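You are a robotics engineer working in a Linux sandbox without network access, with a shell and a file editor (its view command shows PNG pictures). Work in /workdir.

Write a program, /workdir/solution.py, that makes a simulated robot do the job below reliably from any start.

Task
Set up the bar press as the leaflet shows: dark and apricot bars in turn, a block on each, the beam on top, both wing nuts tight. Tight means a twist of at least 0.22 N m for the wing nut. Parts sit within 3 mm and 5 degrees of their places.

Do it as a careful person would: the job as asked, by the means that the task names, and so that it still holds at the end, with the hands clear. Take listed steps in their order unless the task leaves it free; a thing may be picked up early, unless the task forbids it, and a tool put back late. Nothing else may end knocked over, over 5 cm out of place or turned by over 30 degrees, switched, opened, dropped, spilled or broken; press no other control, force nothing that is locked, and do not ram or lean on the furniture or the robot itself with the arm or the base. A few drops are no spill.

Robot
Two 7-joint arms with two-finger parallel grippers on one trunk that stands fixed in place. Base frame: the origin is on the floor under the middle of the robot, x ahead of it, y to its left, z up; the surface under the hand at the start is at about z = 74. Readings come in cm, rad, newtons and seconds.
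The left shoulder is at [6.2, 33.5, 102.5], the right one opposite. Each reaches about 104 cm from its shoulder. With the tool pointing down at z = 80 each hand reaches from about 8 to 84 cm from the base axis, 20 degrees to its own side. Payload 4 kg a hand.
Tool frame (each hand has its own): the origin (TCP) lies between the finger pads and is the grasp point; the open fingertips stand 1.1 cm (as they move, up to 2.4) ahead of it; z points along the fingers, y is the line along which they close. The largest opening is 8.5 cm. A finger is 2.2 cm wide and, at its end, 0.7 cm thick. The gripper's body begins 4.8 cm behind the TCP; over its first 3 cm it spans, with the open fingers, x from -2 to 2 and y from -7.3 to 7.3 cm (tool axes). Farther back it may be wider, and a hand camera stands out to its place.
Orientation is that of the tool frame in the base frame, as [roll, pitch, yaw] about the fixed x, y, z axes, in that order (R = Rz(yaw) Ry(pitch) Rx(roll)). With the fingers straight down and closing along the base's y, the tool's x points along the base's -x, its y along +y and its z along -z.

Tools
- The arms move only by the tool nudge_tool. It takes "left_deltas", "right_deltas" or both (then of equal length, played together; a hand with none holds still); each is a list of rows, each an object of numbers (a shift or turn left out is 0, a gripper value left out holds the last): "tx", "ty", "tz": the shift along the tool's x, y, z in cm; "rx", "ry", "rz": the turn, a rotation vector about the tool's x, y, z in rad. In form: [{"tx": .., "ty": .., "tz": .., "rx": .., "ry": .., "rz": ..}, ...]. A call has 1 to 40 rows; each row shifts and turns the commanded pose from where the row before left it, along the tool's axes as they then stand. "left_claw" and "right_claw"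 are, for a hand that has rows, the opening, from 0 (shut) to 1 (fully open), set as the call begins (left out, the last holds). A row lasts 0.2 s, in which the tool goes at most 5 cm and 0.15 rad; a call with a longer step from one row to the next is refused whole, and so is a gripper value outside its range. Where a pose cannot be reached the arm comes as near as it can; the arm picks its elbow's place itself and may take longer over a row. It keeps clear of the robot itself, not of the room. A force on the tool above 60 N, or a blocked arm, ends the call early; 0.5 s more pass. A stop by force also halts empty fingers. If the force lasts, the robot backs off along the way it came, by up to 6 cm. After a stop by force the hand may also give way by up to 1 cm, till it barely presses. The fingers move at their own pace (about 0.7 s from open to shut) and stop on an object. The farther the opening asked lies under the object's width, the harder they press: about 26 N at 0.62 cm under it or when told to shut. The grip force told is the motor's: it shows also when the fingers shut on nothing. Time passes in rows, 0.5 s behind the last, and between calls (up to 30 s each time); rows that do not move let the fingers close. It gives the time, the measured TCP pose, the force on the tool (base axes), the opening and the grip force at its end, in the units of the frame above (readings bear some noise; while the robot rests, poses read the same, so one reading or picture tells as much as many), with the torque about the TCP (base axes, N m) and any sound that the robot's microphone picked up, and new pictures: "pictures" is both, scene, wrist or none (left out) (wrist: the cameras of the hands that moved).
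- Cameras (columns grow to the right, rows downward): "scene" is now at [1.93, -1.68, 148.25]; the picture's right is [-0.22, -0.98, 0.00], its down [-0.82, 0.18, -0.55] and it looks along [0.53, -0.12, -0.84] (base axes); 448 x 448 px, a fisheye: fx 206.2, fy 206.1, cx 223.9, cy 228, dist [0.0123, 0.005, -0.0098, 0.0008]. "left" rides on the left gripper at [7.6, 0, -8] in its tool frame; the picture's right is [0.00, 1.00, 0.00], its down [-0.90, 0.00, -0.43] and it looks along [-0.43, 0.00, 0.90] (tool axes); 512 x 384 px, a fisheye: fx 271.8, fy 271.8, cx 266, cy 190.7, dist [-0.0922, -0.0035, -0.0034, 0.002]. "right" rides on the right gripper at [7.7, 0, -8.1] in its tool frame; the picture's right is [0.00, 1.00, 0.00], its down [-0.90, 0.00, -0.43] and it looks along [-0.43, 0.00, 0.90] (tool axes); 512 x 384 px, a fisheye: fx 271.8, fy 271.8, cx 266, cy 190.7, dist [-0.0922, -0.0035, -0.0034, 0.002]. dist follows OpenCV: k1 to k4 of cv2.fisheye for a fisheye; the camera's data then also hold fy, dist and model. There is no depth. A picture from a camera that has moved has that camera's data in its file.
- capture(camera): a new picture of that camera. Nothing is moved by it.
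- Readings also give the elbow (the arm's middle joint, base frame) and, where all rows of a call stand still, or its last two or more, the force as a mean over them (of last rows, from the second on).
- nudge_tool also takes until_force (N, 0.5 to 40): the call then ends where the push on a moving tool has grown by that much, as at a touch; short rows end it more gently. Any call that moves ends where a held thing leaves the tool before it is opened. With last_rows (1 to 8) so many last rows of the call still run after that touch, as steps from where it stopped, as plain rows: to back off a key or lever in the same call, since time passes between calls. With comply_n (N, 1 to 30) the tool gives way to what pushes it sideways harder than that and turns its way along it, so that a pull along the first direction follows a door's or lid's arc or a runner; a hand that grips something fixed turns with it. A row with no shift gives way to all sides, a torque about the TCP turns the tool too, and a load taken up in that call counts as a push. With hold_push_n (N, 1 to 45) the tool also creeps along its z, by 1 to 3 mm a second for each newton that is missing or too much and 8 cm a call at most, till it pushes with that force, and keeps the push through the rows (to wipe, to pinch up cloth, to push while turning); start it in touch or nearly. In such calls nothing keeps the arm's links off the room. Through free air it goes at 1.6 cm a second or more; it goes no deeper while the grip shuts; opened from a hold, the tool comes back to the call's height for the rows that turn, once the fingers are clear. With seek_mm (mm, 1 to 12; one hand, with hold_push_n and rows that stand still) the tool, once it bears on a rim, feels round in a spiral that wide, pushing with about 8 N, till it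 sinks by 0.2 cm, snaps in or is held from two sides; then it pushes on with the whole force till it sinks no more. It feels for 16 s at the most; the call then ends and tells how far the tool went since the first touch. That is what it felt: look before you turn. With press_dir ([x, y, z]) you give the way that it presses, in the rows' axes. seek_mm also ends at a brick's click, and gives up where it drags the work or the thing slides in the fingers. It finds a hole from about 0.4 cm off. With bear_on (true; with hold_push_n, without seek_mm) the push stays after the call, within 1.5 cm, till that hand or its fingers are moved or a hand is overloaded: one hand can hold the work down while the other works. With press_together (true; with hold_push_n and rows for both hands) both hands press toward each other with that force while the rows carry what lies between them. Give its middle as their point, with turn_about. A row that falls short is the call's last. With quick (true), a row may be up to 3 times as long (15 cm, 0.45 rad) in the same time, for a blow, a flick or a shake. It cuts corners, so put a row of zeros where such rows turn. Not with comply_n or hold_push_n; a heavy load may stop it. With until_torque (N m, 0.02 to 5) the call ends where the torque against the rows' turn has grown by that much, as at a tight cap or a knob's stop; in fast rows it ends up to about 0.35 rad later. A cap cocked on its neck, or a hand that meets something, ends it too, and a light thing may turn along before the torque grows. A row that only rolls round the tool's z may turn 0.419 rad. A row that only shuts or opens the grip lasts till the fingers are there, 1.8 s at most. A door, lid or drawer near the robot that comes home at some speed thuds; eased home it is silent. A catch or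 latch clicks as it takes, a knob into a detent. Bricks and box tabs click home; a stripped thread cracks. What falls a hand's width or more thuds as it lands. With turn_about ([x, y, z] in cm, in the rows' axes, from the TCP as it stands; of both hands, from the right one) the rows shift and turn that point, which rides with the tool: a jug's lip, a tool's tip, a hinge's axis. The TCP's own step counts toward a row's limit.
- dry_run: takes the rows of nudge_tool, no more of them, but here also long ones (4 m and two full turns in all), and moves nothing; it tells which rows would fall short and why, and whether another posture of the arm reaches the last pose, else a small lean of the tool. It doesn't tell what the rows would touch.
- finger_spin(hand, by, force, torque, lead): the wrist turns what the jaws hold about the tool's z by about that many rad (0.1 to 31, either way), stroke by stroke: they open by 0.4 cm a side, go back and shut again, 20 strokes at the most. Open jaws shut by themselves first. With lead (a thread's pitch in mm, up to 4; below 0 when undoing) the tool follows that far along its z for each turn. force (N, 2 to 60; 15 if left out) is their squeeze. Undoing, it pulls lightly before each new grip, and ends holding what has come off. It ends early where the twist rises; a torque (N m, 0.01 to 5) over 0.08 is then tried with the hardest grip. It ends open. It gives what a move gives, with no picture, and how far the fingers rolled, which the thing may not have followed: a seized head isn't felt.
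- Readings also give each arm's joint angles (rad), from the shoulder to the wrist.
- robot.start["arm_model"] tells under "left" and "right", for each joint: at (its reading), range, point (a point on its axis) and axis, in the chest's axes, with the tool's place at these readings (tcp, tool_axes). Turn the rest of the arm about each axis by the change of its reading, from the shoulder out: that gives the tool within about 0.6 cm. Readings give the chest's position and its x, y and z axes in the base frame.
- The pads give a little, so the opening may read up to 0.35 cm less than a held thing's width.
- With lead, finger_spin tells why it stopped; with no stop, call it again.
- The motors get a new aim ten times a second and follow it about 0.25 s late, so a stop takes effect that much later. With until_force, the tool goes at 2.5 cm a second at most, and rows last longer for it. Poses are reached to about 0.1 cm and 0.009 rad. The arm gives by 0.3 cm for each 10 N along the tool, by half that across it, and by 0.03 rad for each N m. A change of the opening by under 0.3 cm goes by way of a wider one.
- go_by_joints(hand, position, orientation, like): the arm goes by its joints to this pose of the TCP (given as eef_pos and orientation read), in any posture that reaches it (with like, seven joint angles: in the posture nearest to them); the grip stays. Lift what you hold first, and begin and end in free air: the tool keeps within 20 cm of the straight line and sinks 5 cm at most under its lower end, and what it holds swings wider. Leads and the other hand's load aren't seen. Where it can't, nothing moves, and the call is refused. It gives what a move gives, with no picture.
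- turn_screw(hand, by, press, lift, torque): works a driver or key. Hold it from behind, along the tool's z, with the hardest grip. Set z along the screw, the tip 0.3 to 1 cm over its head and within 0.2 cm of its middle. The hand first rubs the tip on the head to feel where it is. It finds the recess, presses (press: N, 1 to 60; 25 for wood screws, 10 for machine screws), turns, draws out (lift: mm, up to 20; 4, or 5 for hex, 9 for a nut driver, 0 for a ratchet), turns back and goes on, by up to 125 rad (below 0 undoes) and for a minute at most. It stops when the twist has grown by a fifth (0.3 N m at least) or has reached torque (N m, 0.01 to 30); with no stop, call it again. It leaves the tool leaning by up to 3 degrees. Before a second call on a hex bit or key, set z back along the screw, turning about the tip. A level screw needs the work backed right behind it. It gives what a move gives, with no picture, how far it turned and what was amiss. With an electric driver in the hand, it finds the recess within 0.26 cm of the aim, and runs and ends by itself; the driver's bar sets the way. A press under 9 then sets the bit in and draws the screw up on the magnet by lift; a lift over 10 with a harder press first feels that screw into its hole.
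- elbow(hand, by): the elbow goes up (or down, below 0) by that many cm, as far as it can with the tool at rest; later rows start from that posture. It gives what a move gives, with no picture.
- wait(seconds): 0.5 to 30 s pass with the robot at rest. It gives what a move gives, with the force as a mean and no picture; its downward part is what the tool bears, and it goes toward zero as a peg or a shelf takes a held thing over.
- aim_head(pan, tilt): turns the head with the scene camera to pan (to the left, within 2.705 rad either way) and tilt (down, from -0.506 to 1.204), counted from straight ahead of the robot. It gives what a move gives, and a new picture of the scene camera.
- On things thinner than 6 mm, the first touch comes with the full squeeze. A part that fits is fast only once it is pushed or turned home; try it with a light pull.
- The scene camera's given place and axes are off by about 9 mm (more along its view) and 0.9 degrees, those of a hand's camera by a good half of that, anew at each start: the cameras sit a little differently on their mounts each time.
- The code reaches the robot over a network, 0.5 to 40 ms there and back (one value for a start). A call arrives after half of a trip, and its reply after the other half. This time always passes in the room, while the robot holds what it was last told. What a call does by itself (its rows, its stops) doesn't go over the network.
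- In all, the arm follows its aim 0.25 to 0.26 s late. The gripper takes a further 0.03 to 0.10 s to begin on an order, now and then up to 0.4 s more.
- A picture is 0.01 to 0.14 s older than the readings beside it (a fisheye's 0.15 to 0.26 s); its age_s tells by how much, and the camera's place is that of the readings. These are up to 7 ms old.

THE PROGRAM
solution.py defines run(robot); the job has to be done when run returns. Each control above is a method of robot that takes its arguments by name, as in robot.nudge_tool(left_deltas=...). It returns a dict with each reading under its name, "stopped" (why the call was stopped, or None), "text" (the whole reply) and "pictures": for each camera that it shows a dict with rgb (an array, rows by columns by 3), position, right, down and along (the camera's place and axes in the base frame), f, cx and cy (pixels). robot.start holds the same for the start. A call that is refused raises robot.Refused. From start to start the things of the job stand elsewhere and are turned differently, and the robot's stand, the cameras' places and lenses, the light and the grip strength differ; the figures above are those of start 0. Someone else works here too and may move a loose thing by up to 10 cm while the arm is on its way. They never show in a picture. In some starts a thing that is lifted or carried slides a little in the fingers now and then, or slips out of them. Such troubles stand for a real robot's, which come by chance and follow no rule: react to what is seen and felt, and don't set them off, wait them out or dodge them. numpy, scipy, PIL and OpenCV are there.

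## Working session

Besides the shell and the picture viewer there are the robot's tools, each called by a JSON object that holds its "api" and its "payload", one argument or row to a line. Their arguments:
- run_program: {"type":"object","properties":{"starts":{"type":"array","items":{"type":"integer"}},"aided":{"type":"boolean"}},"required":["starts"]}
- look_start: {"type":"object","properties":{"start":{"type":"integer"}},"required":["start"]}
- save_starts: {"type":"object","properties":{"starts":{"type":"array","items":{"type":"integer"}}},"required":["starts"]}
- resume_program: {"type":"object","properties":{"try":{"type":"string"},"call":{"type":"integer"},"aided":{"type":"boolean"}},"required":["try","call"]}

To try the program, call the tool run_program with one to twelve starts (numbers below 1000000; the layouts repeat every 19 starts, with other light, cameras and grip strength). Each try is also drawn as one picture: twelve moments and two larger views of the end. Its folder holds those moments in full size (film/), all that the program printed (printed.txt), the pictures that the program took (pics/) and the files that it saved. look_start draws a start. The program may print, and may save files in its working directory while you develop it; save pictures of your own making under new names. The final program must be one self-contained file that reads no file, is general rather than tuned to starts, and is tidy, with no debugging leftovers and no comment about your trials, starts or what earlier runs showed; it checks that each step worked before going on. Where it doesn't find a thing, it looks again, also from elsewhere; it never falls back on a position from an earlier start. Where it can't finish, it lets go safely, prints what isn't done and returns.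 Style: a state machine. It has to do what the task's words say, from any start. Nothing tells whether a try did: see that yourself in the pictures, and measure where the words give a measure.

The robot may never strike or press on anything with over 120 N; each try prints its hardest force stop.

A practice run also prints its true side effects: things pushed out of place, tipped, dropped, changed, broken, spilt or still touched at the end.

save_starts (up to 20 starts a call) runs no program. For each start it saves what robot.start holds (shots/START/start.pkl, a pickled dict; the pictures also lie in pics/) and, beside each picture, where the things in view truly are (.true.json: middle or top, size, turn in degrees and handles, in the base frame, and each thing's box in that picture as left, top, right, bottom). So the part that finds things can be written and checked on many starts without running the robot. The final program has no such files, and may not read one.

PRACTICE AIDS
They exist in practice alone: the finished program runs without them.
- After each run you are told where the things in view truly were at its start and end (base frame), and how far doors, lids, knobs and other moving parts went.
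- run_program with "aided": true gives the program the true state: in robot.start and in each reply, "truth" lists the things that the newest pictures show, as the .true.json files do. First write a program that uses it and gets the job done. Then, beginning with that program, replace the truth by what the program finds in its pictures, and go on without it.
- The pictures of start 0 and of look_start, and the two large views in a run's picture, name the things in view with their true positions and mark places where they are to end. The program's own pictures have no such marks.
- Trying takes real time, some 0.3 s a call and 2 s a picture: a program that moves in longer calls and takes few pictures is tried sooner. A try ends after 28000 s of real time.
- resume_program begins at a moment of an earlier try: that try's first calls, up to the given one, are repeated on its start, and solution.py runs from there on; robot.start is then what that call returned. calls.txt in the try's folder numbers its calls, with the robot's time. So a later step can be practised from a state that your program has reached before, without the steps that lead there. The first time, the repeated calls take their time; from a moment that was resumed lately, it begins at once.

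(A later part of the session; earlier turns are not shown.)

```bash
cd /workdir; ls; wc -l src/*.py; cat build.sh; cat devrun.py; cat scen.json
```

```text
L.sh
build.sh
dev.py
devrun.py
ex1.py
ex2.py
ex3.py
ex4.py
ex5.py
ex6.py
ex7.py
ex8.py
ex9.py
exnut.py
lib0.py
m1.py
m2.py
m3.py
m4.py
m5.py
m6.py
meas.py
pics
resume.txt
runs
scen.json
shots
solution.py
src
start0
t1.py
t10.py
t11.py
t12.py
t13.py
t14.py
t15.py
t16.py
t17.py
t18.py
t19.py
t2.py
t20.py
t21.py
t22.py
t23.py
t3.py
t4.py
t5.py
t6.py
t7.py
t8.py
t9.py
tools.py
upto.txt
v
   285 src/a_geometry.py
   158 src/b_view.py
    90 src/c_fit.py
   225 src/d_arms.py
   174 src/e_find.py
   125 src/e_locate.py
   129 src/f_grips.py
   140 src/g_cell.py
   190 src/g_plan.py
   596 src/h_job.py
  2112 total
#!/bin/bash
# usage: build.sh dev | final   -> solution.py
cd /workdir
python - "$@" <<'Q'
import sys,glob,re
final=sys.argv[1]=='final'
parts=[open(f).read().strip('\n') for f in sorted(glob.glob('src/*.py'))+([] if final else ['devrun.py'])]
text='\n\n\n'.join(parts)+'\n'
if final:
    text='\n'.join(l for l in text.split('\n') if not re.match(r'\s*log(_state)?\(',l) and not l.endswith('# dev'))
open('solution.py','w').write(text)
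Q
python -c "import ast;ast.parse(open('solution.py').read())" && wc -l solution.py
import pickle, os, time, traceback, json, random
np.set_printoptions(precision=2, suppress=True, linewidth=200)
RACK=Shape([box(4.9, 2.2, (-4.4, -3.4))], spacing=20)
LOG = open('log.txt', 'w')
JOB = []
def log(*a):
    print(f"[{JOB[0].arms.reading['clock']:.0f}s #{JOB[0].arms.robot.calls}]", *[round(float(x), 3) if isinstance(x, (float, np.floating)) else x for x in a], file=LOG, flush=True)
def log_state(tag):
    self = JOB[0]; hand = self.transfer.hand
    seat, axes = self.tool_at(0), self.base.pose[:3, :3]
    step = self.arms.pose(hand) @ inverse(seat)
    held = self.held(hand).pose; want = seat @ self.loads[hand].pose
    log("  " + tag, (held[:3, 3] - want[:3, 3]) @ axes * 10, (rotation_vector(step) @ axes * 1000).round(), self.arms.force(hand) @ axes, bool(self.arms.reading["stopped"]), self.arms.opening(hand))
class Counted:
    def __init__(self, robot): self.r, self.calls, self.start, self.Refused = robot, 0, robot.start, robot.Refused
    def __getattr__(self, name):
        def call(**k):
            self.calls += 1
            reply = getattr(self.r, name)(**k)
            if name == 'capture':
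                A = JOB[0].arms; h = k['camera']
                pickle.dump((reply['pictures'][h], h, A.pose(h), A.opening(h), reply.get('truth')), open(f'view{self.calls:04d}.pkl', 'wb'))
            elif reply.get('sound') or 'thud' in reply.get('text', '') or 'crack' in reply.get('text', ''):
                log('SOUND', reply.get('sound'))
            return reply
        return call
SHAPES = dict(BASE=BASE, WALL=WALL, PLATE=PLATE, BAR=BAR, BLOCK=BLOCK, BEAM=BEAM, NUT=NUT, MAT=MAT, TRAY=TRAY, LEAFLET=LEAFLET, RACK=RACK, WRACK=RACKS[WALL], PRACK=RACKS[PLATE], TABLE=TABLE.shape, SB=SHOULDER_BAR.shape)
def dump(job):
    nm = {id(v): k for k, v in SHAPES.items()}
    idx = lambda t: next((i for i, x in enumerate(job.things) if x is t), None)
    pickle.dump(job.arms.mounts, open('mounts.pkl', 'wb'))
    pickle.dump(dict(things=[(t.name, nm[id(t.shape)], t.pose) for t in job.things], mounts=dict(job.arms.mounts), parts=[idx(p.part) for p in job.places],
                     part=job.part and (idx(job.part), job.part.name, nm[id(job.part.shape)], job.part.pose), place=job.place and job.places.index(job.place),
                     loads={h: t.pose for h, t in job.loads.items()}, transfer=job.transfer and (job.transfer.hand, job.transfer.grip.pose, job.transfer.grip.width, job.transfer.goal, job.transfer.purpose),
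                     state=job.now, events=dict(job.events), area=job.area, busy=job.busy, start={k: v for k, v in job.arms.reading.items() if k != 'pictures'}, calls=job.arms.robot.calls),
                open(f'state{job.arms.robot.calls:04d}.pkl', 'wb'))
def restore(robot, path):
    d = pickle.load(open(path, 'rb'))
    c = Counted(robot); c.start = {**d['start'], **robot.start, 'pictures': pickle.load(open('/workdir/shots/0/start.pkl', 'rb'))['pictures']}; c.calls = d['calls']
    job = DevJob(c); JOB.append(job)
    job.things = [Thing(n, SHAPES[s], p) for n, s, p in d['things']]
    job.arms.mounts.update(d['mounts']); job.area = d['area']; job.busy = d['busy']; job.base, = job.named('base'); job.events = d['events']
    for p, i in zip(job.places, d['parts']): p.part = None if i is None else job.things[i]
    if d['place'] is not None: job.place = job.places[d['place']]
    if d['part']: i, n, s, p = d['part']; job.part = Thing(n, SHAPES[s], p) if i is None else job.things[i]
    job.loads = {h: replace(job.part, pose=p) for h, p in d['loads'].items()}
    if d['transfer']: h, g, w, goal, purpose = d['transfer']; job.transfer = Transfer(job.part, h, Grip(g, w, 0), goal, 0, purpose)
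    return job, getattr(job, d['state'])
START = os.getcwd().split('start')[-1]
SCEN = json.load(open('/workdir/scen.json')).get(START, '')
class DevJob(Job):
    """SCEN: 'index[event]' list of the places to do; events: l/m/a/h/f drops, s slide, b base off"""
    def __init__(self, robot):
        super().__init__(robot)
        items = [(int(''.join(c for c in i if c.isdigit())), ''.join(c for c in i if c.isalpha())) for i in SCEN.split()]
        self.todo = [k for k, _ in items] or list(range(18)); self.events = {k: e for k, e in items if e}; self.rnd = random.Random(int(START))
    def open_places(self): return [self.places[k] for k in self.todo if self.places[k].part is None]
    def align(self):
        k = self.places.index(self.place); e = self.events.get(k, ''); self.events[k] = e[1:]; e = e[:1]
        if not e: return super().align()
        A, hand, rnd = self.arms, self.transfer.hand, self.rnd; wide = claw(hand, self.transfer.grip.width + 0.5)
        goal = self.tool_at(self.place.entry + self.place.dip + 0.7, self.place.slant); log('INJECT', e)
        if e == 's':
            self.loads[hand].pose = shift(rnd.uniform(-.4, .4), 0, rnd.uniform(-.3, .3)) @ turn(y=rnd.uniform(-.08, .08)) @ self.loads[hand].pose; return super().align()
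        if e == 'b':
            self.move_base(shift(rnd.uniform(-4, 4), rnd.uniform(-4, 4)) @ self.base.pose @ turn(z=0.1)); self.make_plan(); return super().align()
        if e == 'l':
            A.move({hand: [shift(rnd.uniform(-1, 1), rnd.uniform(-1, 1), rnd.uniform(1, 3)) @ A.pose(hand)]}, speed=1.0)
            A.nudge({hand: A.steps(hand, (0, -1, 2), 0.8)}, **wide)
        elif e == 'm':
            route = self.route(hand, shift(z=2) @ goal); self.go(hand, route[:1])
            P = A.leg(hand, A.pose(hand), route[-1], 4.5); k = int(len(P) * rnd.uniform(0.2, 0.6))
            self.go(hand, [P[k]]); A.move({hand: [P[min(k + 3, len(P) - 1)]]}, **wide)
        elif e == 'f':
            spot = rnd.choice(self.free_poses(self.part)[:30]); t = shift(*spot[:2, 3], 86) @ turn(x=0.5) @ shift(*-A.pose(hand)[:3, 3]) @ A.pose(hand)
            self.travel(hand, t); A.set_opening(hand, self.transfer.grip.width + 2)
        else:
            off = shift(rnd.uniform(-1, 1), rnd.uniform(-1, 1), 2) if e == 'h' else shift(z=0.5)
            self.travel(hand, off @ goal); A.set_opening(hand, self.transfer.grip.width + 0.5)
        A.wait(); self.feel(hand, (0, 0, 2), 8); A.set_opening(hand, 0); self.check_load(); return super().align()
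def run(robot):
    if robot.start['clock'] > 1:
        job, state = restore(robot, open('/workdir/resume.txt').read().strip())
    else:
        job = DevJob(Counted(robot)); JOB.append(job); state = job.survey
    while state and job.arms.reading['clock'] < 1500:
        job.now = state.__name__
        if job.now in ('choose', 'search', 'examine', 'hand_over', 'set_down'): dump(job)
        if job.now not in ('choose', 'inspect', 'pick', 'align', 'insert', 'press_home'): log('>', job.now)
        try:
            state = job.step(state)
        except Exception:
            log(traceback.format_exc()); print(traceback.format_exc()[-300:]); break
    log("END", len(job.fitted())); job.report()
{"44":"0f 1 2f 3m","38":"0m 1l 2l","39":"0l 1h 2h","40":"0h 1m 2m","41":"0 1 2l 3m 4h","42":"0 1 2m 3l 4f","43":"0m 1a 2 3h","45":"0l 1 2l 3l","46":"0 1m 2m 3m","47":"0h 1h 2f","49":"0f 1f 2m","51":"0 1l 2h 3a"}
```

```bash
cd /workdir; cat src/a_geometry.py src/b_view.py src/c_fit.py src/d_arms.py
```

```text
"""Set up the bar press: side walls, cross plates, bars, blocks, beam and wing nuts.

Lengths are in cm, angles in rad, forces in N. A pose is a 4 x 4 matrix in the robot's base frame.
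"""
import functools
import itertools
from collections import Counter
from dataclasses import dataclass, replace

import cv2
import numpy as np
from scipy.spatial import cKDTree
from scipy.spatial.distance import cdist
from scipy.spatial.transform import Rotation

HANDS = ("left", "right")
SIDES = {"left": 1, "right": -1}
FULL_OPENING = 8.5
TABLE_Z = 74.0
MAT_Z = 75.4
FREE_AIR_Z = 87.5
WORK_AREA = ((15.0, 92.0), (-70.0, 62.0))

# The press, measured from the middle of the base's top face; x runs along the grooves.
BASE_HEIGHT = 2.35
GROOVE_Y = 4.5
GROOVE_DEPTH = 0.95
SLOT_PITCH = 3.55
MOULD_TOP = 3.45
STUD_X = 10.8
SHOULDER_TOP = 5.6
STUD_TOP = 8.2


# ---------------------------------------------------------------- poses

def shift(x=0.0, y=0.0, z=0.0):
    pose = np.eye(4)
    pose[:3, 3] = x, y, z
    return pose


def turn(x=0.0, y=0.0, z=0.0):
    """The turn given by a rotation vector."""
    pose = np.eye(4)
    pose[:3, :3] = cv2.Rodrigues(np.array([x, y, z], float))[0]
    return pose


def small_step(vector):
    return shift(*vector[:3]) @ turn(*vector[3:])


def inverse(pose):
    result = np.eye(4)
    result[:3, :3] = pose[:3, :3].T
    result[:3, 3] = -pose[:3, 3] @ pose[:3, :3]
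    return result


def apply(pose, points):
    return np.asarray(points, float) @ pose[:3, :3].T + pose[:3, 3]


def rotation_vector(pose):
    return Rotation.from_matrix(pose[:3, :3]).as_rotvec()


def gap(a, b):
    """Distance and angle between two poses."""
    step = inverse(a) @ b
    return np.linalg.norm(step[:3, 3]), np.linalg.norm(rotation_vector(step))


def heading(pose):
    return np.arctan2(pose[1, 0], pose[0, 0])


def unit(vectors):
    return vectors / (np.linalg.norm(vectors, axis=-1, keepdims=True) + 1e-12)


def wrap(angle):
    return (angle + np.pi) % (2 * np.pi) - np.pi


HALF_TURN = turn(z=np.pi)
FINGERS_DOWN = turn(y=np.pi)


# ---------------------------------------------------------------- shapes

def box(x, y, z):
    """A box from three (low, high) spans; a single number is a half width about zero."""
    return np.array([(-s, s) if np.isscalar(s) else sorted(s) for s in (x, y, z)], float).T


def ray_hits(boxes, origin, rays, reach=np.inf):
    """Which rays from the origin meet one of the boxes within `reach` ray lengths."""
    scale = 1 / np.where(np.abs(rays) < 1e-9, 1e-9, rays)
    hit = np.zeros(rays.shape[:-1], bool)
    for low, high in boxes:
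        a, b = (low - origin) * scale, (high - origin) * scale
        enter, leave = np.minimum(a, b).max(-1), np.maximum(a, b).min(-1)
        hit |= (enter < leave) & (leave > 0) & (enter < reach)
    return hit


def box_distance(boxes, points):
    """Distance of each point from the nearest box, below zero inside one."""
    out = np.maximum(boxes[:, None, 0] - points, points - boxes[:, None, 1])
    return (np.linalg.norm(np.maximum(out, 0), axis=-1) + np.minimum(out.max(-1), 0)).min(0)


def wireframe(boxes, spacing):
    """Points along the edges of the boxes."""
    points = []
    for low, high in boxes:
        for k in range(3):
            ticks = [np.linspace(low[i], high[i], 2 + (i == k) * int((high[i] - low[i]) / spacing)) for i in range(3)]
            points.append(np.stack(np.meshgrid(*ticks), -1).reshape(-1, 3))
    return np.concatenate(points)


class Shape:
    """A rigid thing made of boxes, with sample points along its outer edges.

    `lines` are lists of points, joined by further edges. `bulk` are boxes that hide things
    and are in the way, but have no edges of their own. `rounding` is the radius of the edges.
    """

    def __init__(self, boxes, lines=(), bulk=(), rounding=0.0, spacing=0.4):
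        self.rounding = rounding
        self.boxes = np.array(list(boxes) + list(bulk))
        self.low, self.high = self.boxes[:, 0].min(0), self.boxes[:, 1].max(0)
        self.middle = (self.low + self.high) / 2
        self.corners, self.wire = np.unique(wireframe(self.boxes, 1e3), axis=0), wireframe(self.boxes, spacing)
        samples = [s for b in boxes for s in self._box_edges(b, spacing)]
        for a, b in (pair for line in lines for pair in zip(np.array(line), np.array(line)[1:])):
            count = max(1, round(np.linalg.norm(b - a) / spacing))
            samples += [(a + (b - a) * (k + 0.5) / count, unit(b - a), np.zeros((2, 3))) for k in range(count)]
        self.points, self.tangents, self.faces = (np.array([each[k] for each in samples], float) for k in range(3))

    def _box_edges(self, bounds, spacing):
        """Yields point, tangent and the two vectors that lead across the faces beside the edge."""
        size, axes = bounds[1] - bounds[0], np.eye(3)
        for k, (i, j) in enumerate([(1, 2), (0, 2), (0, 1)]):
            count = max(2, int(size[k] / spacing))
            margin = min(0.15 + self.rounding, 0.35 * size[k])
            for side_i, side_j in itertools.product((0, 1), repeat=2):
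                out_i, out_j = axes[i] * (2 * side_i - 1), axes[j] * (2 * side_j - 1)
                corner = axes[i] * bounds[side_i, i] + axes[j] * bounds[side_j, j]
                for along in np.linspace(bounds[0, k] + margin, bounds[1, k] - margin, count):
                    point = corner + axes[k] * along
                    beside = point + 0.02 * np.array([out_i - out_j, out_j - out_i, out_i + out_j])
                    if box_distance(self.boxes, beside).min() > 0:
                        yield point, axes[k], np.array([-out_i * size[i], -out_j * size[j]])


class Rack(Shape):
    """A block with slits along x in which parts stand. Its sizes in x and y are half sizes."""

    def __init__(self, slits, slit_width, length, width, floor, top):
        self.slits = slits
        cuts = [-width] + [y + side * slit_width for y in slits for side in (-1, 1)] + [width]
        ribs = [box(length, span, (floor, top)) for span in zip(cuts[::2], cuts[1::2])]
        super().__init__([box(length, width, (0, floor))] + ribs)


def circle(x, z, radius):
    return [(x + radius * np.cos(a), radius * np.sin(a), z) for a in np.linspace(0, 2 * np.pi, 25)]


def base_shape():
    top, sides = (-GROOVE_DEPTH, 0), (-1, 1)
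    boxes = [box(12.8, 6.6, (-BASE_HEIGHT, -GROOVE_DEPTH)), box(8.86, GROOVE_Y - 0.56, top)]
    boxes += [box(8.86, (s * (GROOVE_Y + 0.56), s * 6.6), top) for s in sides]
    boxes += [box((s * 8.86, s * 12.8), 6.6, top) for s in sides]
    posts = [box((s * STUD_X - r, s * STUD_X + r), r, (0, height))
             for s in sides for r, height in ((0.8, SHOULDER_TOP), (0.4, STUD_TOP))]
    return Shape(boxes, bulk=posts, spacing=0.6)


def wall_shape():
    """The slots are on the side of -y."""
    cuts = [-8.8] + [k * SLOT_PITCH + s * 0.205 for k in range(-2, 3) for s in (-1, 1)] + [8.8]
    ribs = [box(span, (-0.5, -0.08), (0, 4.4)) for span in zip(cuts[::2], cuts[1::2])]
    return Shape([box(8.8, (-0.08, 0.5), (0, 4.4))] + ribs)


def nut_shape():
    """The wings stand out along x."""
    wing = [(0.95, 0.15), (2.0, 1.05), (2.12, 1.85), (1.85, 2.25), (1.4, 2.3), (1.05, 1.9), (0.85, 1.1)]
    lines = [[(s * x, y, z) for x, z in wing] for s in (-1, 1) for y in (-0.18, 0.18)]
    lines += [circle(0, z, radius) for z in (0, 1.05) for radius in (0.44, 0.86)]
    bulk = [box(x, y, (0, 1.05)) for x, y in ((0.82, 0.3), (0.62, 0.62), (0.3, 0.82))]
    bulk += [box((s * 0.95, s * 2.0), 0.18, (1.05, 2.15)) for s in (-1, 1)]
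    return Shape([], lines, bulk, spacing=0.15)


BASE = base_shape()
NUT = nut_shape()
WALL = wall_shape()
PLATE = Shape([box(4.35, 0.15, (0, 3.6))], spacing=0.25)
RACKS = {WALL: Rack((-2.4, 2.4), 0.55, 5.0, 4.1, 0.5, 1.6), PLATE: Rack(3.4 * np.arange(-2, 3), 0.22, 2.8, 7.8, 0.4, 1.4)}
BAR = Shape([box(3.8, 1.5, (0, 2.0))], rounding=0.45, spacing=0.25)
BLOCK = Shape([box(3.9, 1.55, (0, 1.6)), box(2.55, 0.8, (1.6, 3.6))], spacing=0.25)
BEAM = Shape([box(12.6, 1.4, (0, 1.6))], [circle(s * STUD_X, 1.6, 0.46) for s in (-1, 1)])
LEAFLET = Shape([box(21, (0, 0.1), (0, 29.7))], bulk=[box(20.9, (0.1, 8), (0, 29.6))], spacing=1.5)
MAT = Shape([box(42, 18, (-1.4, 0))], spacing=1.5)
TRAY = Shape([box(12, 5.75, (0, 0.4))] + [box(12, (s * 5.35, s * 5.75), (0.4, 1.2)) for s in (-1, 1)]
             + [box((s * 11.6, s * 12), 5.35, (0.4, 1.2)) for s in (-1, 1)], spacing=0.8)


def fingertip_reach(opening):
    """How far the fingertips stand ahead of the TCP: they swing on links."""
    return np.sqrt(5.67 ** 2 - (opening / 2 - 0.55) ** 2) - 3.2


def finger_boxes(opening, closing_to=None):
    """The fingers at this opening, with their tips as far ahead as they will be once they close."""
    tip, inner = fingertip_reach(closing_to or opening), opening / 2
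    steps = [(1.1, 0.7, 0, 0.4), (1.1, 1.25, 0.4, 3.8), (1.9, 1.5, 3.8, 7.0), (1.4, 3.1, 4.2, 5.6),
             (1.4, 3.1 + 0.3 * (4.25 - inner), 5.6, 7.0)]
    return np.array([box(width, (s * inner, s * (inner + thick)), (tip - far, tip - near))
                     for width, thick, near, far in steps for s in (-1, 1)])


def palm_boxes(opening):
    return np.array([box(2.0, 6.4 + 0.9 * opening / FULL_OPENING, (-10, -4.8)), box(4.0, 4.4, (-16, -7.8))])


WRIST_BOXES = np.array([box((3.6, 10.7), 2.9, (-13.4, -6.1)), box(5.2, 5.2, (-36, -13.6))])


@dataclass(eq=False)
class Thing:
    name: str
    shape: Shape
    pose: np.ndarray

    @property
    def middle(self):
        return apply(self.pose, self.shape.middle)

    def distance(self, points, plumb=False):
        """How far each point is from the thing; with `plumb`, as seen from above."""
        if plumb:
            heights = np.linspace(lowest(self.shape, self.pose) + 0.2, highest(self.shape, self.pose) - 0.2, 3)
            return np.min([self.distance(points * (1, 1, 0) + (0, 0, z)) for z in heights], axis=0)
        return box_distance(self.shape.boxes, apply(inverse(self.pose), points))


SHOULDER_BAR = Thing("shoulder bar", Shape([], bulk=[box((-3, 14), 42, (84, 89.7))], spacing=2), np.eye(4))
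TABLE = Thing("table", Shape([], bulk=[box((19, 120), 90, (70, TABLE_Z))], spacing=50), np.eye(4))


def clearance(shape, pose, things):
    """How near a shape at that pose comes to any of the things, up to 3 cm; below zero if it cuts into one."""
    wire, nearest = apply(pose, shape.wire), 3.0
    low, high = wire.min(0) - nearest, wire.max(0) + nearest
    for thing in things:
        corners = apply(thing.pose, thing.shape.corners)
        if (corners.min(0) < high).all() and (corners.max(0) > low).all():
            close = wire[((wire > corners.min(0) - nearest) & (wire < corners.max(0) + nearest)).all(1)]
            nearest = thing.distance(close).min(initial=nearest)
            if nearest < 0:
                break
            edges = apply(inverse(pose) @ thing.pose, thing.shape.wire)
            edges = edges[((edges > shape.low - nearest) & (edges < shape.high + nearest)).all(1)]
            nearest = box_distance(shape.boxes, edges).min(initial=nearest)
    return nearest


@functools.cache
def hand_shape(opening=FULL_OPENING, closing_to=None):
    return Shape([], bulk=[*finger_boxes(opening, closing_to), *palm_boxes(opening), *WRIST_BOXES], spacing=0.5)


def lowest(shape, pose):
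    return (shape.corners @ pose[2, :3]).min() + pose[2, 3]


def highest(shape, pose):
    return (shape.corners @ pose[2, :3]).max() + pose[2, 3]
# ---------------------------------------------------------------- pictures

def camera_pose(picture):
    pose = shift(*picture["position"])
    pose[:3, :3] = Rotation.from_matrix(np.array([picture["right"], picture["down"], picture["along"]]).T).as_matrix()
    return pose


class View:
    """A picture from a hand camera. `mounts` holds, by hand, the camera's pose in the tool frame."""

    def __init__(self, picture, hand, tool, opening, mounts):
        self.hand, self.tool, self.opening, self.mounts = hand, tool, opening, mounts
        self.rgb = np.asarray(picture["rgb"]).astype(np.float32)
        self.focal = np.array([picture["f"], picture.get("fy", picture["f"])])
        self.centre = np.array([picture["cx"], picture["cy"]])
        self.lens = np.r_[np.array(picture["dist"])[::-1], 1.0]
        self.gripper = np.concatenate([finger_boxes(opening), palm_boxes(FULL_OPENING)]) + [[-0.15], [0.15]]
        self.tones, self.likenesses = None, {}

    @property
    def camera(self):
        return self.tool @ self.mounts[self.hand]

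    def pixels(self, local):
        """Fisheye projection of points in the camera's own frame."""
        radius = np.hypot(local[..., 0], local[..., 1]) + 1e-12
        angle = np.arctan2(radius, local[..., 2])
        bent = angle * np.polyval(self.lens, np.minimum(angle, 1.5) ** 2)
        return self.centre + self.focal * local[..., :2] * (bent / radius)[..., None]

    def project(self, points):
        return self.pixels(apply(inverse(self.camera), points))

    def sees(self, points, things=()):
        """Which points are in the picture, hidden neither by the gripper nor by one of the things."""
        eye = self.camera[:3, 3]
        pixels = self.project(points)
        seen = ((pixels > 5) & (pixels < np.array(self.rgb.shape[1::-1]) - 6)).all(-1)
        seen &= np.linalg.norm(pixels - self.centre, axis=-1) < 0.9 * self.focal[0]
        rays = points - eye
        reach = 1 - 0.1 / np.linalg.norm(rays, axis=-1)
        for pose, boxes in [(self.tool, self.gripper)] + [(t.pose, t.shape.boxes) for t in things]:
            seen &= ~ray_hits(boxes, apply(inverse(pose), eye), rays @ pose[:3, :3], reach)
        return seen

    def likeness(self, colour):
        """How well each pixel agrees with a colour, from 0 to 1."""
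        if self.tones is None:
            logs = np.log(self.rgb + 6)
            ground = level_grid(around(self.camera[:3, 3], 30), 1.0, MAT_Z)
            ground = ground[self.sees(ground) & (ground[..., 0] > WORK_AREA[0][0] + 10)]
            grey = sample(logs, self.project(ground)[None])[0]
            red, green, blue = np.moveaxis(logs - np.median(grey, axis=0), -1, 0)
            self.tones = dict(light=green, warm=red - blue, ruddy=red - 2 * green + blue)
        if colour not in self.likenesses:
            self.likenesses[colour] = colour(**self.tones).astype(np.float32)
        return self.likenesses[colour]


def level_grid(area, cell, z):
    """The middles of the cells of a level grid over ((x from, to), (y from, to)), in rows of x."""
    ticks = [np.arange(low + cell / 2, high, cell) for low, high in area]
    return np.stack(np.meshgrid(*ticks, [z], indexing="ij"), -1)[:, :, 0]


def around(point, radius):
    return np.round(point[:2])[:, None] + (-radius, radius)


def sample(image, pixels):
    pixels = pixels.astype(np.float32)
    return cv2.remap(image, pixels[..., 0], pixels[..., 1], cv2.INTER_LINEAR, borderMode=cv2.BORDER_REPLICATE)



def ramp(values, low, high):
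    return ((values - low) / (high - low)).clip(0, 1)
< truncated lines 364-454 >
...""
    shape = thing.shape
    eye = apply(inverse(thing.pose), view.camera[:3, 3])
    rays = shape.points - eye
    across = unit(np.cross(rays, shape.tangents))
    widths = np.einsum("nfk,nk->nf", shape.faces, across)
    across *= np.where(widths.sum(1) > 0, -1, 1)[:, None]
    outline = widths.prod(1) >= 0
    inward = unit(shape.faces).sum(1)
    points = shape.points + shape.rounding * (inward + np.where(outline[:, None], across, -unit(inward)))
    if outline_only:
        keep = outline & ~ray_hits(shape.boxes, eye, rays + 0.2 * across)
    else:
        facing = np.einsum("nfk,nk->nf", shape.faces[:, ::-1], rays) > 0
        pixels_wide = np.abs(widths) * view.focal[0] / np.linalg.norm(rays, axis=1)[:, None]
        keep = ~(facing & (pixels_wide > 0.6) & (pixels_wide < 2.0)).any(1)
    keep &= view.sees(apply(thing.pose, shape.points), [thing, *others])
    return points[keep], across[keep]


def find_edges(view, thing, reach, others=(), colour=None):
    """Looks across each visible edge, `reach` pixels to both sides, for the step in the picture.

    With `colour`, only the outline is sought, where that colour ends.
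    Gives the edge points, the pixels found, the directions searched, and which were found.
    """
    points, across = visible_edges(view, thing, others, colour is not None)
    if not len(points):
        return points, np.zeros((0, 2)), np.zeros((0, 2)), np.zeros(0, bool)
    pixels = view.project(apply(thing.pose, points))
    normals = unit(view.project(apply(thing.pose, points + 0.01 * across)) - pixels)
    offsets = np.arange(-reach - 1, reach + 1.01, 0.5)
    line = pixels[:, None] + offsets[:, None] * normals[:, None]
    sideways = normals[:, None, ::-1] * (1, -1)
    image = view.rgb if colour is None else view.likeness(colour)
    profile = sum(sample(image, line + k * sideways) for k in range(-2, 3)) / 5
    slope = profile[:, :-2] - profile[:, 2:]
    slope = np.linalg.norm(slope, axis=2) / 8 if colour is None else slope / 0.1
    inner = slope[:, 1:-1]
    peaks = inner * ((inner >= slope[:, :-2]) & (inner > slope[:, 2:]) & (inner > 1))
    best = (peaks * np.exp(-(offsets[2:-2] / reach) ** 2)).argmax(1)
    before, at, after = (slope[np.arange(len(best)), best + k] for k in range(3))
    offset = offsets[best + 2] + (0.25 * (before - after) / np.minimum(before - 2 * at + after, -1e-6)).clip(-0.5, 0.5)
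    return points, pixels + offset[:, None] * normals, normals, peaks.max(1) > 0


def fit(thing, views, reaches, spread=ALL_FREE, others=(), colour=None, calibrate=(), axes=None):
    """Moves the thing's pose until its edges lie on those in the views.

    `spread` tells how far each of the six freedoms may be off, in the thing's own axes. The cameras of the
    hands in `calibrate` are corrected along with it. Gives the share of the edges that then match.
    """
    origin = shift(*thing.middle) @ turn(z=heading(thing.pose)) if axes is None else axes
    within = inverse(origin) @ thing.pose
    spread = np.concatenate([spread] + [MOUNT_SPREAD] * len(calibrate))
    mounts = views[0].mounts
    first_mounts = dict(mounts)

    def errors(values, clues):
        steps = (values * spread).reshape(-1, 6)
        thing.pose = origin @ small_step(steps[0]) @ within
        for hand, step in zip(calibrate, steps[1:]):
            mounts[hand] = first_mounts[hand] @ small_step(step)
        return np.concatenate([((view.project(apply(thing.pose, points[found])) - pixels[found]) * normals[found]).sum(1)
                               for view, (points, pixels, normals, found) in zip(views, clues)])

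    values, free = np.zeros(len(spread)), np.flatnonzero(spread)
    for reach in reaches:
        clues = [find_edges(view, thing, reach, others, colour) for view in views]
        error = errors(values, clues)
        jacobian = np.array([errors(values + 1e-3 * np.eye(len(values))[k], clues) - error for k in free]).T / 1e-3
        step = np.zeros(len(free))
        for scale in (reach / 2, reach / 4, reach / 4, reach / 5):
            weighted = jacobian.T / (1 + ((error + jacobian @ step) / scale) ** 2)
            step = -np.linalg.solve(weighted @ jacobian + np.eye(len(free)), weighted @ error + values[free])
        values[free] += step
        error = errors(values, clues)
    return (np.abs(error) < 0.8).sum() / max(20, sum(len(clue[0]) for clue in clues))


# ---------------------------------------------------------------- arms

class Setback(Exception):
    """A step did not work out; the text says how."""


class Kinematics:
    """One arm with its elbow on top, to tell beforehand which poses it reaches."""

    UPPER_ARM, FOREARM, WRIST_TO_TCP = 42.1, 31.4, 31.0

    def __init__(self, start, hand):
        model = start["arm_model"][hand]
        chest = shift(*start["chest position"])
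        chest[:3, :3] = np.array(start["chest axes"]).T
        self.limits = np.array(model["range"])
        self.shoulder = apply(chest, [*model["point"][0][:2], model["point"][1][2]])
        self.sense = np.sign(model["axis"][0][2])
        self.other_arm = None

    def wrist(self, pose):
        """The wrist as seen from the shoulder."""
        return pose[:3, 3] - self.WRIST_TO_TCP * pose[:3, 2] - self.shoulder

    def bearing(self, pose):
        x, y, _ = self.wrist(pose)
        return np.arctan2(y, x)

    def posture(self, pose):
        """The seven joint angles for a pose; the arm is stretched out if the pose is too far."""
        wrist, upper, fore = self.wrist(pose), self.UPPER_ARM, self.FOREARM
        bend = np.arccos(np.clip((wrist @ wrist - upper ** 2 - fore ** 2) / (2 * upper * fore), -1, 1))
        lean = np.arctan2(np.hypot(*wrist[:2]), wrist[2]) - np.arctan2(fore * np.sin(bend), upper + fore * np.cos(bend))
        hand = inverse(turn(z=self.bearing(pose)) @ turn(y=lean + bend)) @ pose @ HALF_TURN
        twist, flex, roll = np.arctan2(hand[1, 2], hand[0, 2]), np.arccos(hand[2, 2]), np.arctan2(hand[2, 1], -hand[2, 0])
        return np.array([self.sense * self.bearing(pose), lean, 0, bend, -self.sense * twist, flex, -self.sense * roll])

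    def attitude(self, joints):
        """How the tool is turned in such a posture."""
        bearing, _, _, _, twist, _, roll = self.sense * joints
        return turn(z=bearing) @ turn(y=joints[1] + joints[3]) @ turn(z=-twist) @ turn(y=joints[5]) @ turn(z=np.pi - roll)

    def skeleton(self, pose, joints):
        """Points along the middle of the arm and the hand."""
        bearing, lean = self.sense * joints[0], joints[1]
        elbow = self.UPPER_ARM * np.array([np.sin(lean) * np.cos(bearing), np.sin(lean) * np.sin(bearing), np.cos(lean)])
        knots = self.shoulder + np.array([np.zeros(3), elbow, self.wrist(pose), pose[:3, 3] - self.shoulder])
        return np.linspace(knots[:-1], knots[1:], 8).reshape(-1, 3)

    def spare(self, pose):
        """How much room the arm has left at the pose, in rad; below zero if it is too little."""
        joints = self.posture(pose)
        low = np.maximum(self.limits[:, 0] + 0.2, (-1.33, -9, -9, -9, -1.7, 0.2, -9))
        high = np.minimum(self.limits[:, 1] - (0, 0.2, 0, 0.05, 0, 0.1, 0.2), (1.33, 9, 9, 9, 1.7, 9, 9))
        spare = min((joints - low).min(), (high - joints).min())
        return min(spare, (cdist(self.skeleton(pose, joints), self.other_arm).min() - 16) / 20) if spare > 0 else spare

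    def within_reach(self, pose):
        """The pose, drawn level toward the shoulder as far as is needed to reach it easily."""
        wrist = self.wrist(pose)
        excess = np.hypot(*wrist[:2]) - np.sqrt(72.0 ** 2 - wrist[2] ** 2)
        return shift(*-max(excess, 0) * unit(wrist[:2])) @ pose


def tool_pose(position, yaw, pitch=0.0):
    """Fingers down with the camera toward `yaw`; a pitch above zero lifts the camera's view."""
    return shift(*position) @ turn(z=yaw + np.pi) @ turn(y=-pitch) @ FINGERS_DOWN


def view_pose(target, distance, yaw, slant=0.0):
    """The tool pose whose camera sees the target, clear of the fingers, `slant` off the vertical."""
    pose = tool_pose((0, 0, 0), yaw, slant - 0.26)
    pose[:3, 3] = target - apply(pose, (7.6 - 0.26 * distance, 0, 0.966 * distance - 8))
    return pose


class Arms:
    """The robot's two arms and hand cameras, with the newest readings."""

    MAX_ROWS = 40

    def __init__(self, robot):
        self.robot, self.reading = robot, dict(robot.start)
        self.kinematics = {hand: Kinematics(robot.start, hand) for hand in HANDS}
        self.given_mounts = {hand: inverse(self.pose(hand)) @ camera_pose(robot.start["pictures"][hand]) for hand in HANDS}
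        self.mounts = dict(self.given_mounts)

    def call(self, tool, **arguments):
        try:
            reply = getattr(self.robot, tool)(**arguments)
        except self.robot.Refused as refusal:
            raise Setback(f"{tool} was refused: {refusal}") from None
        self.reading.update(reply)
        return reply

    def pose(self, hand):
        pose = shift(*self.reading[f"{hand}_eef_pos"])
        pose[:3, :3] = Rotation.from_euler("xyz", self.reading[f"{hand}_orientation"]).as_matrix()
        return pose

    def joints(self, hand):
        return np.array(self.reading[f"{hand}_joint angles"])

    def elbow_swing(self, hand):
        """How far the upper arm is rolled from the posture with the elbow on top."""
        return abs(self.joints(hand)[2])

    def is_twisted(self, hand):
        return self.elbow_swing(hand) > 1 or abs(self.joints(hand)[4]) > 2.2

    def opening(self, hand):
        return self.reading[f"{hand}_grip_width"]

    def force(self, hand):
        return np.array(self.reading[f"{hand}_wrist_force"])

    def torque(self, hand):
        return np.array(self.reading[f"{hand}_ft_torque"])

    def wait(self, seconds=0.5):
        self.call("wait", seconds=seconds)

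    def look(self, *hands):
        """A picture from each of these hands, once the arms are at rest."""
        self.wait()
        return [View(self.robot.capture(camera=hand)["pictures"][hand], hand, self.pose(hand),
                     self.opening(hand), self.mounts) for hand in hands]

    def leg(self, hand, start, goal, speed):
        """Poses along a straight line, a row apart. A wide turn is made the way that the joints allow."""
        arm, swing = self.kinematics[hand], rotation_vector(inverse(start) @ goal)
        first, last = arm.posture(start), arm.posture(goal)
        first[6] = self.joints(hand)[6] + wrap(first[6] - self.joints(hand)[6])

        def pose_at(share):
            pose = arm.attitude(first + share * (last - first)) if np.linalg.norm(swing) > 0.3 else start @ turn(*share * swing)
            pose[:3, 3] = start[:3, 3] + share * (goal - start)[:3, 3]
            return pose

        distance, angle = 20 * np.max([gap(pose_at(k / 20), pose_at((k + 1) / 20)) for k in range(20)], axis=0)
        count = int(np.ceil(max(distance / speed, angle / min(0.14, 0.07 * speed), 1)))
        pace = np.minimum(np.arange(1, count + 4), np.arange(count + 3, 0, -1)).clip(max=3) if count > 2 else np.ones(count)
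        return [pose_at(share) for share in np.cumsum(pace) / pace.sum()]

    @staticmethod
    def row(step):
        values = np.r_[step[:3, 3], rotation_vector(step)]
        return dict(zip(("tx", "ty", "tz", "rx", "ry", "rz"), values.tolist()))

    def nudge(self, rows, **options):
        """Plays the rows of each hand; tells why the robot stopped early, or None."""
        count = max(map(len, rows.values()))
        for first in range(0, count, self.MAX_ROWS):
            chunk = {f"{hand}_deltas": (steps + [{}] * count)[first:min(first + self.MAX_ROWS, count)]
                     for hand, steps in rows.items()}
            stopped = self.call("nudge_tool", **chunk, **options)["stopped"]
            if stopped:
                return stopped
        return None

    def move(self, routes, speed=4.5, **options):
        """Takes each hand along its list of poses, `speed` cm a row."""
        rows = {}
        for hand, route in routes.items():
            poses = [self.pose(hand)]
            for goal in route:
                poses += self.leg(hand, poses[-1], goal, speed)
            rows[hand] = [self.row(inverse(a) @ b) for a, b in zip(poses, poses[1:])]
        return self.nudge(rows, **options)

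    def take_posture(self, hand, goal):
        """Goes to a pose in free air by the joints, which puts the elbow on top."""
        self.call("go_by_joints", hand=hand, position=goal[:3, 3].tolist(),
                  orientation=Rotation.from_matrix(goal[:3, :3]).as_euler("xyz").tolist(),
                  like=self.kinematics[hand].posture(goal).tolist())

    def settle(self, hand, goal, tip):
        """Goes to a pose close by, exactly for the point `tip` of the tool frame. Tells whether the way was free.

        The arm ignores tiny steps, so each correction rides on a larger one.
        """
        if self.move({hand: [goal]}, speed=0.5, until_force=4):
            return False
        for gain in (0.8, 0.6, 0.6, 0.6):
            error = rotation_vector(inverse(self.pose(hand)) @ goal)
            if abs(error[2]) < 0.003 and np.linalg.norm(error) < 0.01:
                break
            self.nudge({hand: [self.row(turn(z=0.025)), self.row(turn(z=-0.025) @ turn(*gain * error))]}, until_force=4)
        for gain in (0.9, 0.7, 0.7, 0.7):
            error = apply(goal, tip) - apply(self.pose(hand), tip)
            if np.linalg.norm(error * (1, 1, 0.3)) < 0.03:
                break
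            rows = self.steps(hand, gain * error + (0, 0, 0.4), 1) + self.steps(hand, (0, 0, -0.4), 0.2)
            if self.nudge({hand: rows}, until_force=4):
                return False
        return True

    def roll(self, hand, angle, step=0.4, **options):
        """Rolls the hand about its own axis, clockwise as seen from the wrist."""
        count = max(1, int(np.ceil(abs(angle) / step)))
        return self.nudge({hand: [{"rz": angle / count}] * count}, **options)

    def rolled(self, hand):
        """How far the last joint is rolled clockwise from the middle of its range."""
        return -self.kinematics[hand].sense * self.joints(hand)[6]

    def steps(self, hand, travel, length):
        """Rows of up to that length that shift the hand by a vector."""
        count = max(1, int(np.ceil(np.linalg.norm(travel) / length - 1e-6)))
        return [self.row(shift(*np.array(travel) @ self.pose(hand)[:3, :3] / count))] * count

    def set_opening(self, hand, opening):
        self.nudge({hand: [{}]}, **claw(hand, opening))

    def body(self, hand):
        """The hand as a thing that is in the way."""
        return Thing(hand, hand_shape(round(self.opening(hand), 1)), self.pose(hand))


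def claw(hand, opening):
    return {} if opening is None else {f"{hand}_claw": float(np.clip(opening / FULL_OPENING, 0, 1))}


def other_hand(hand):
    return HANDS[1 - HANDS.index(hand)]
```

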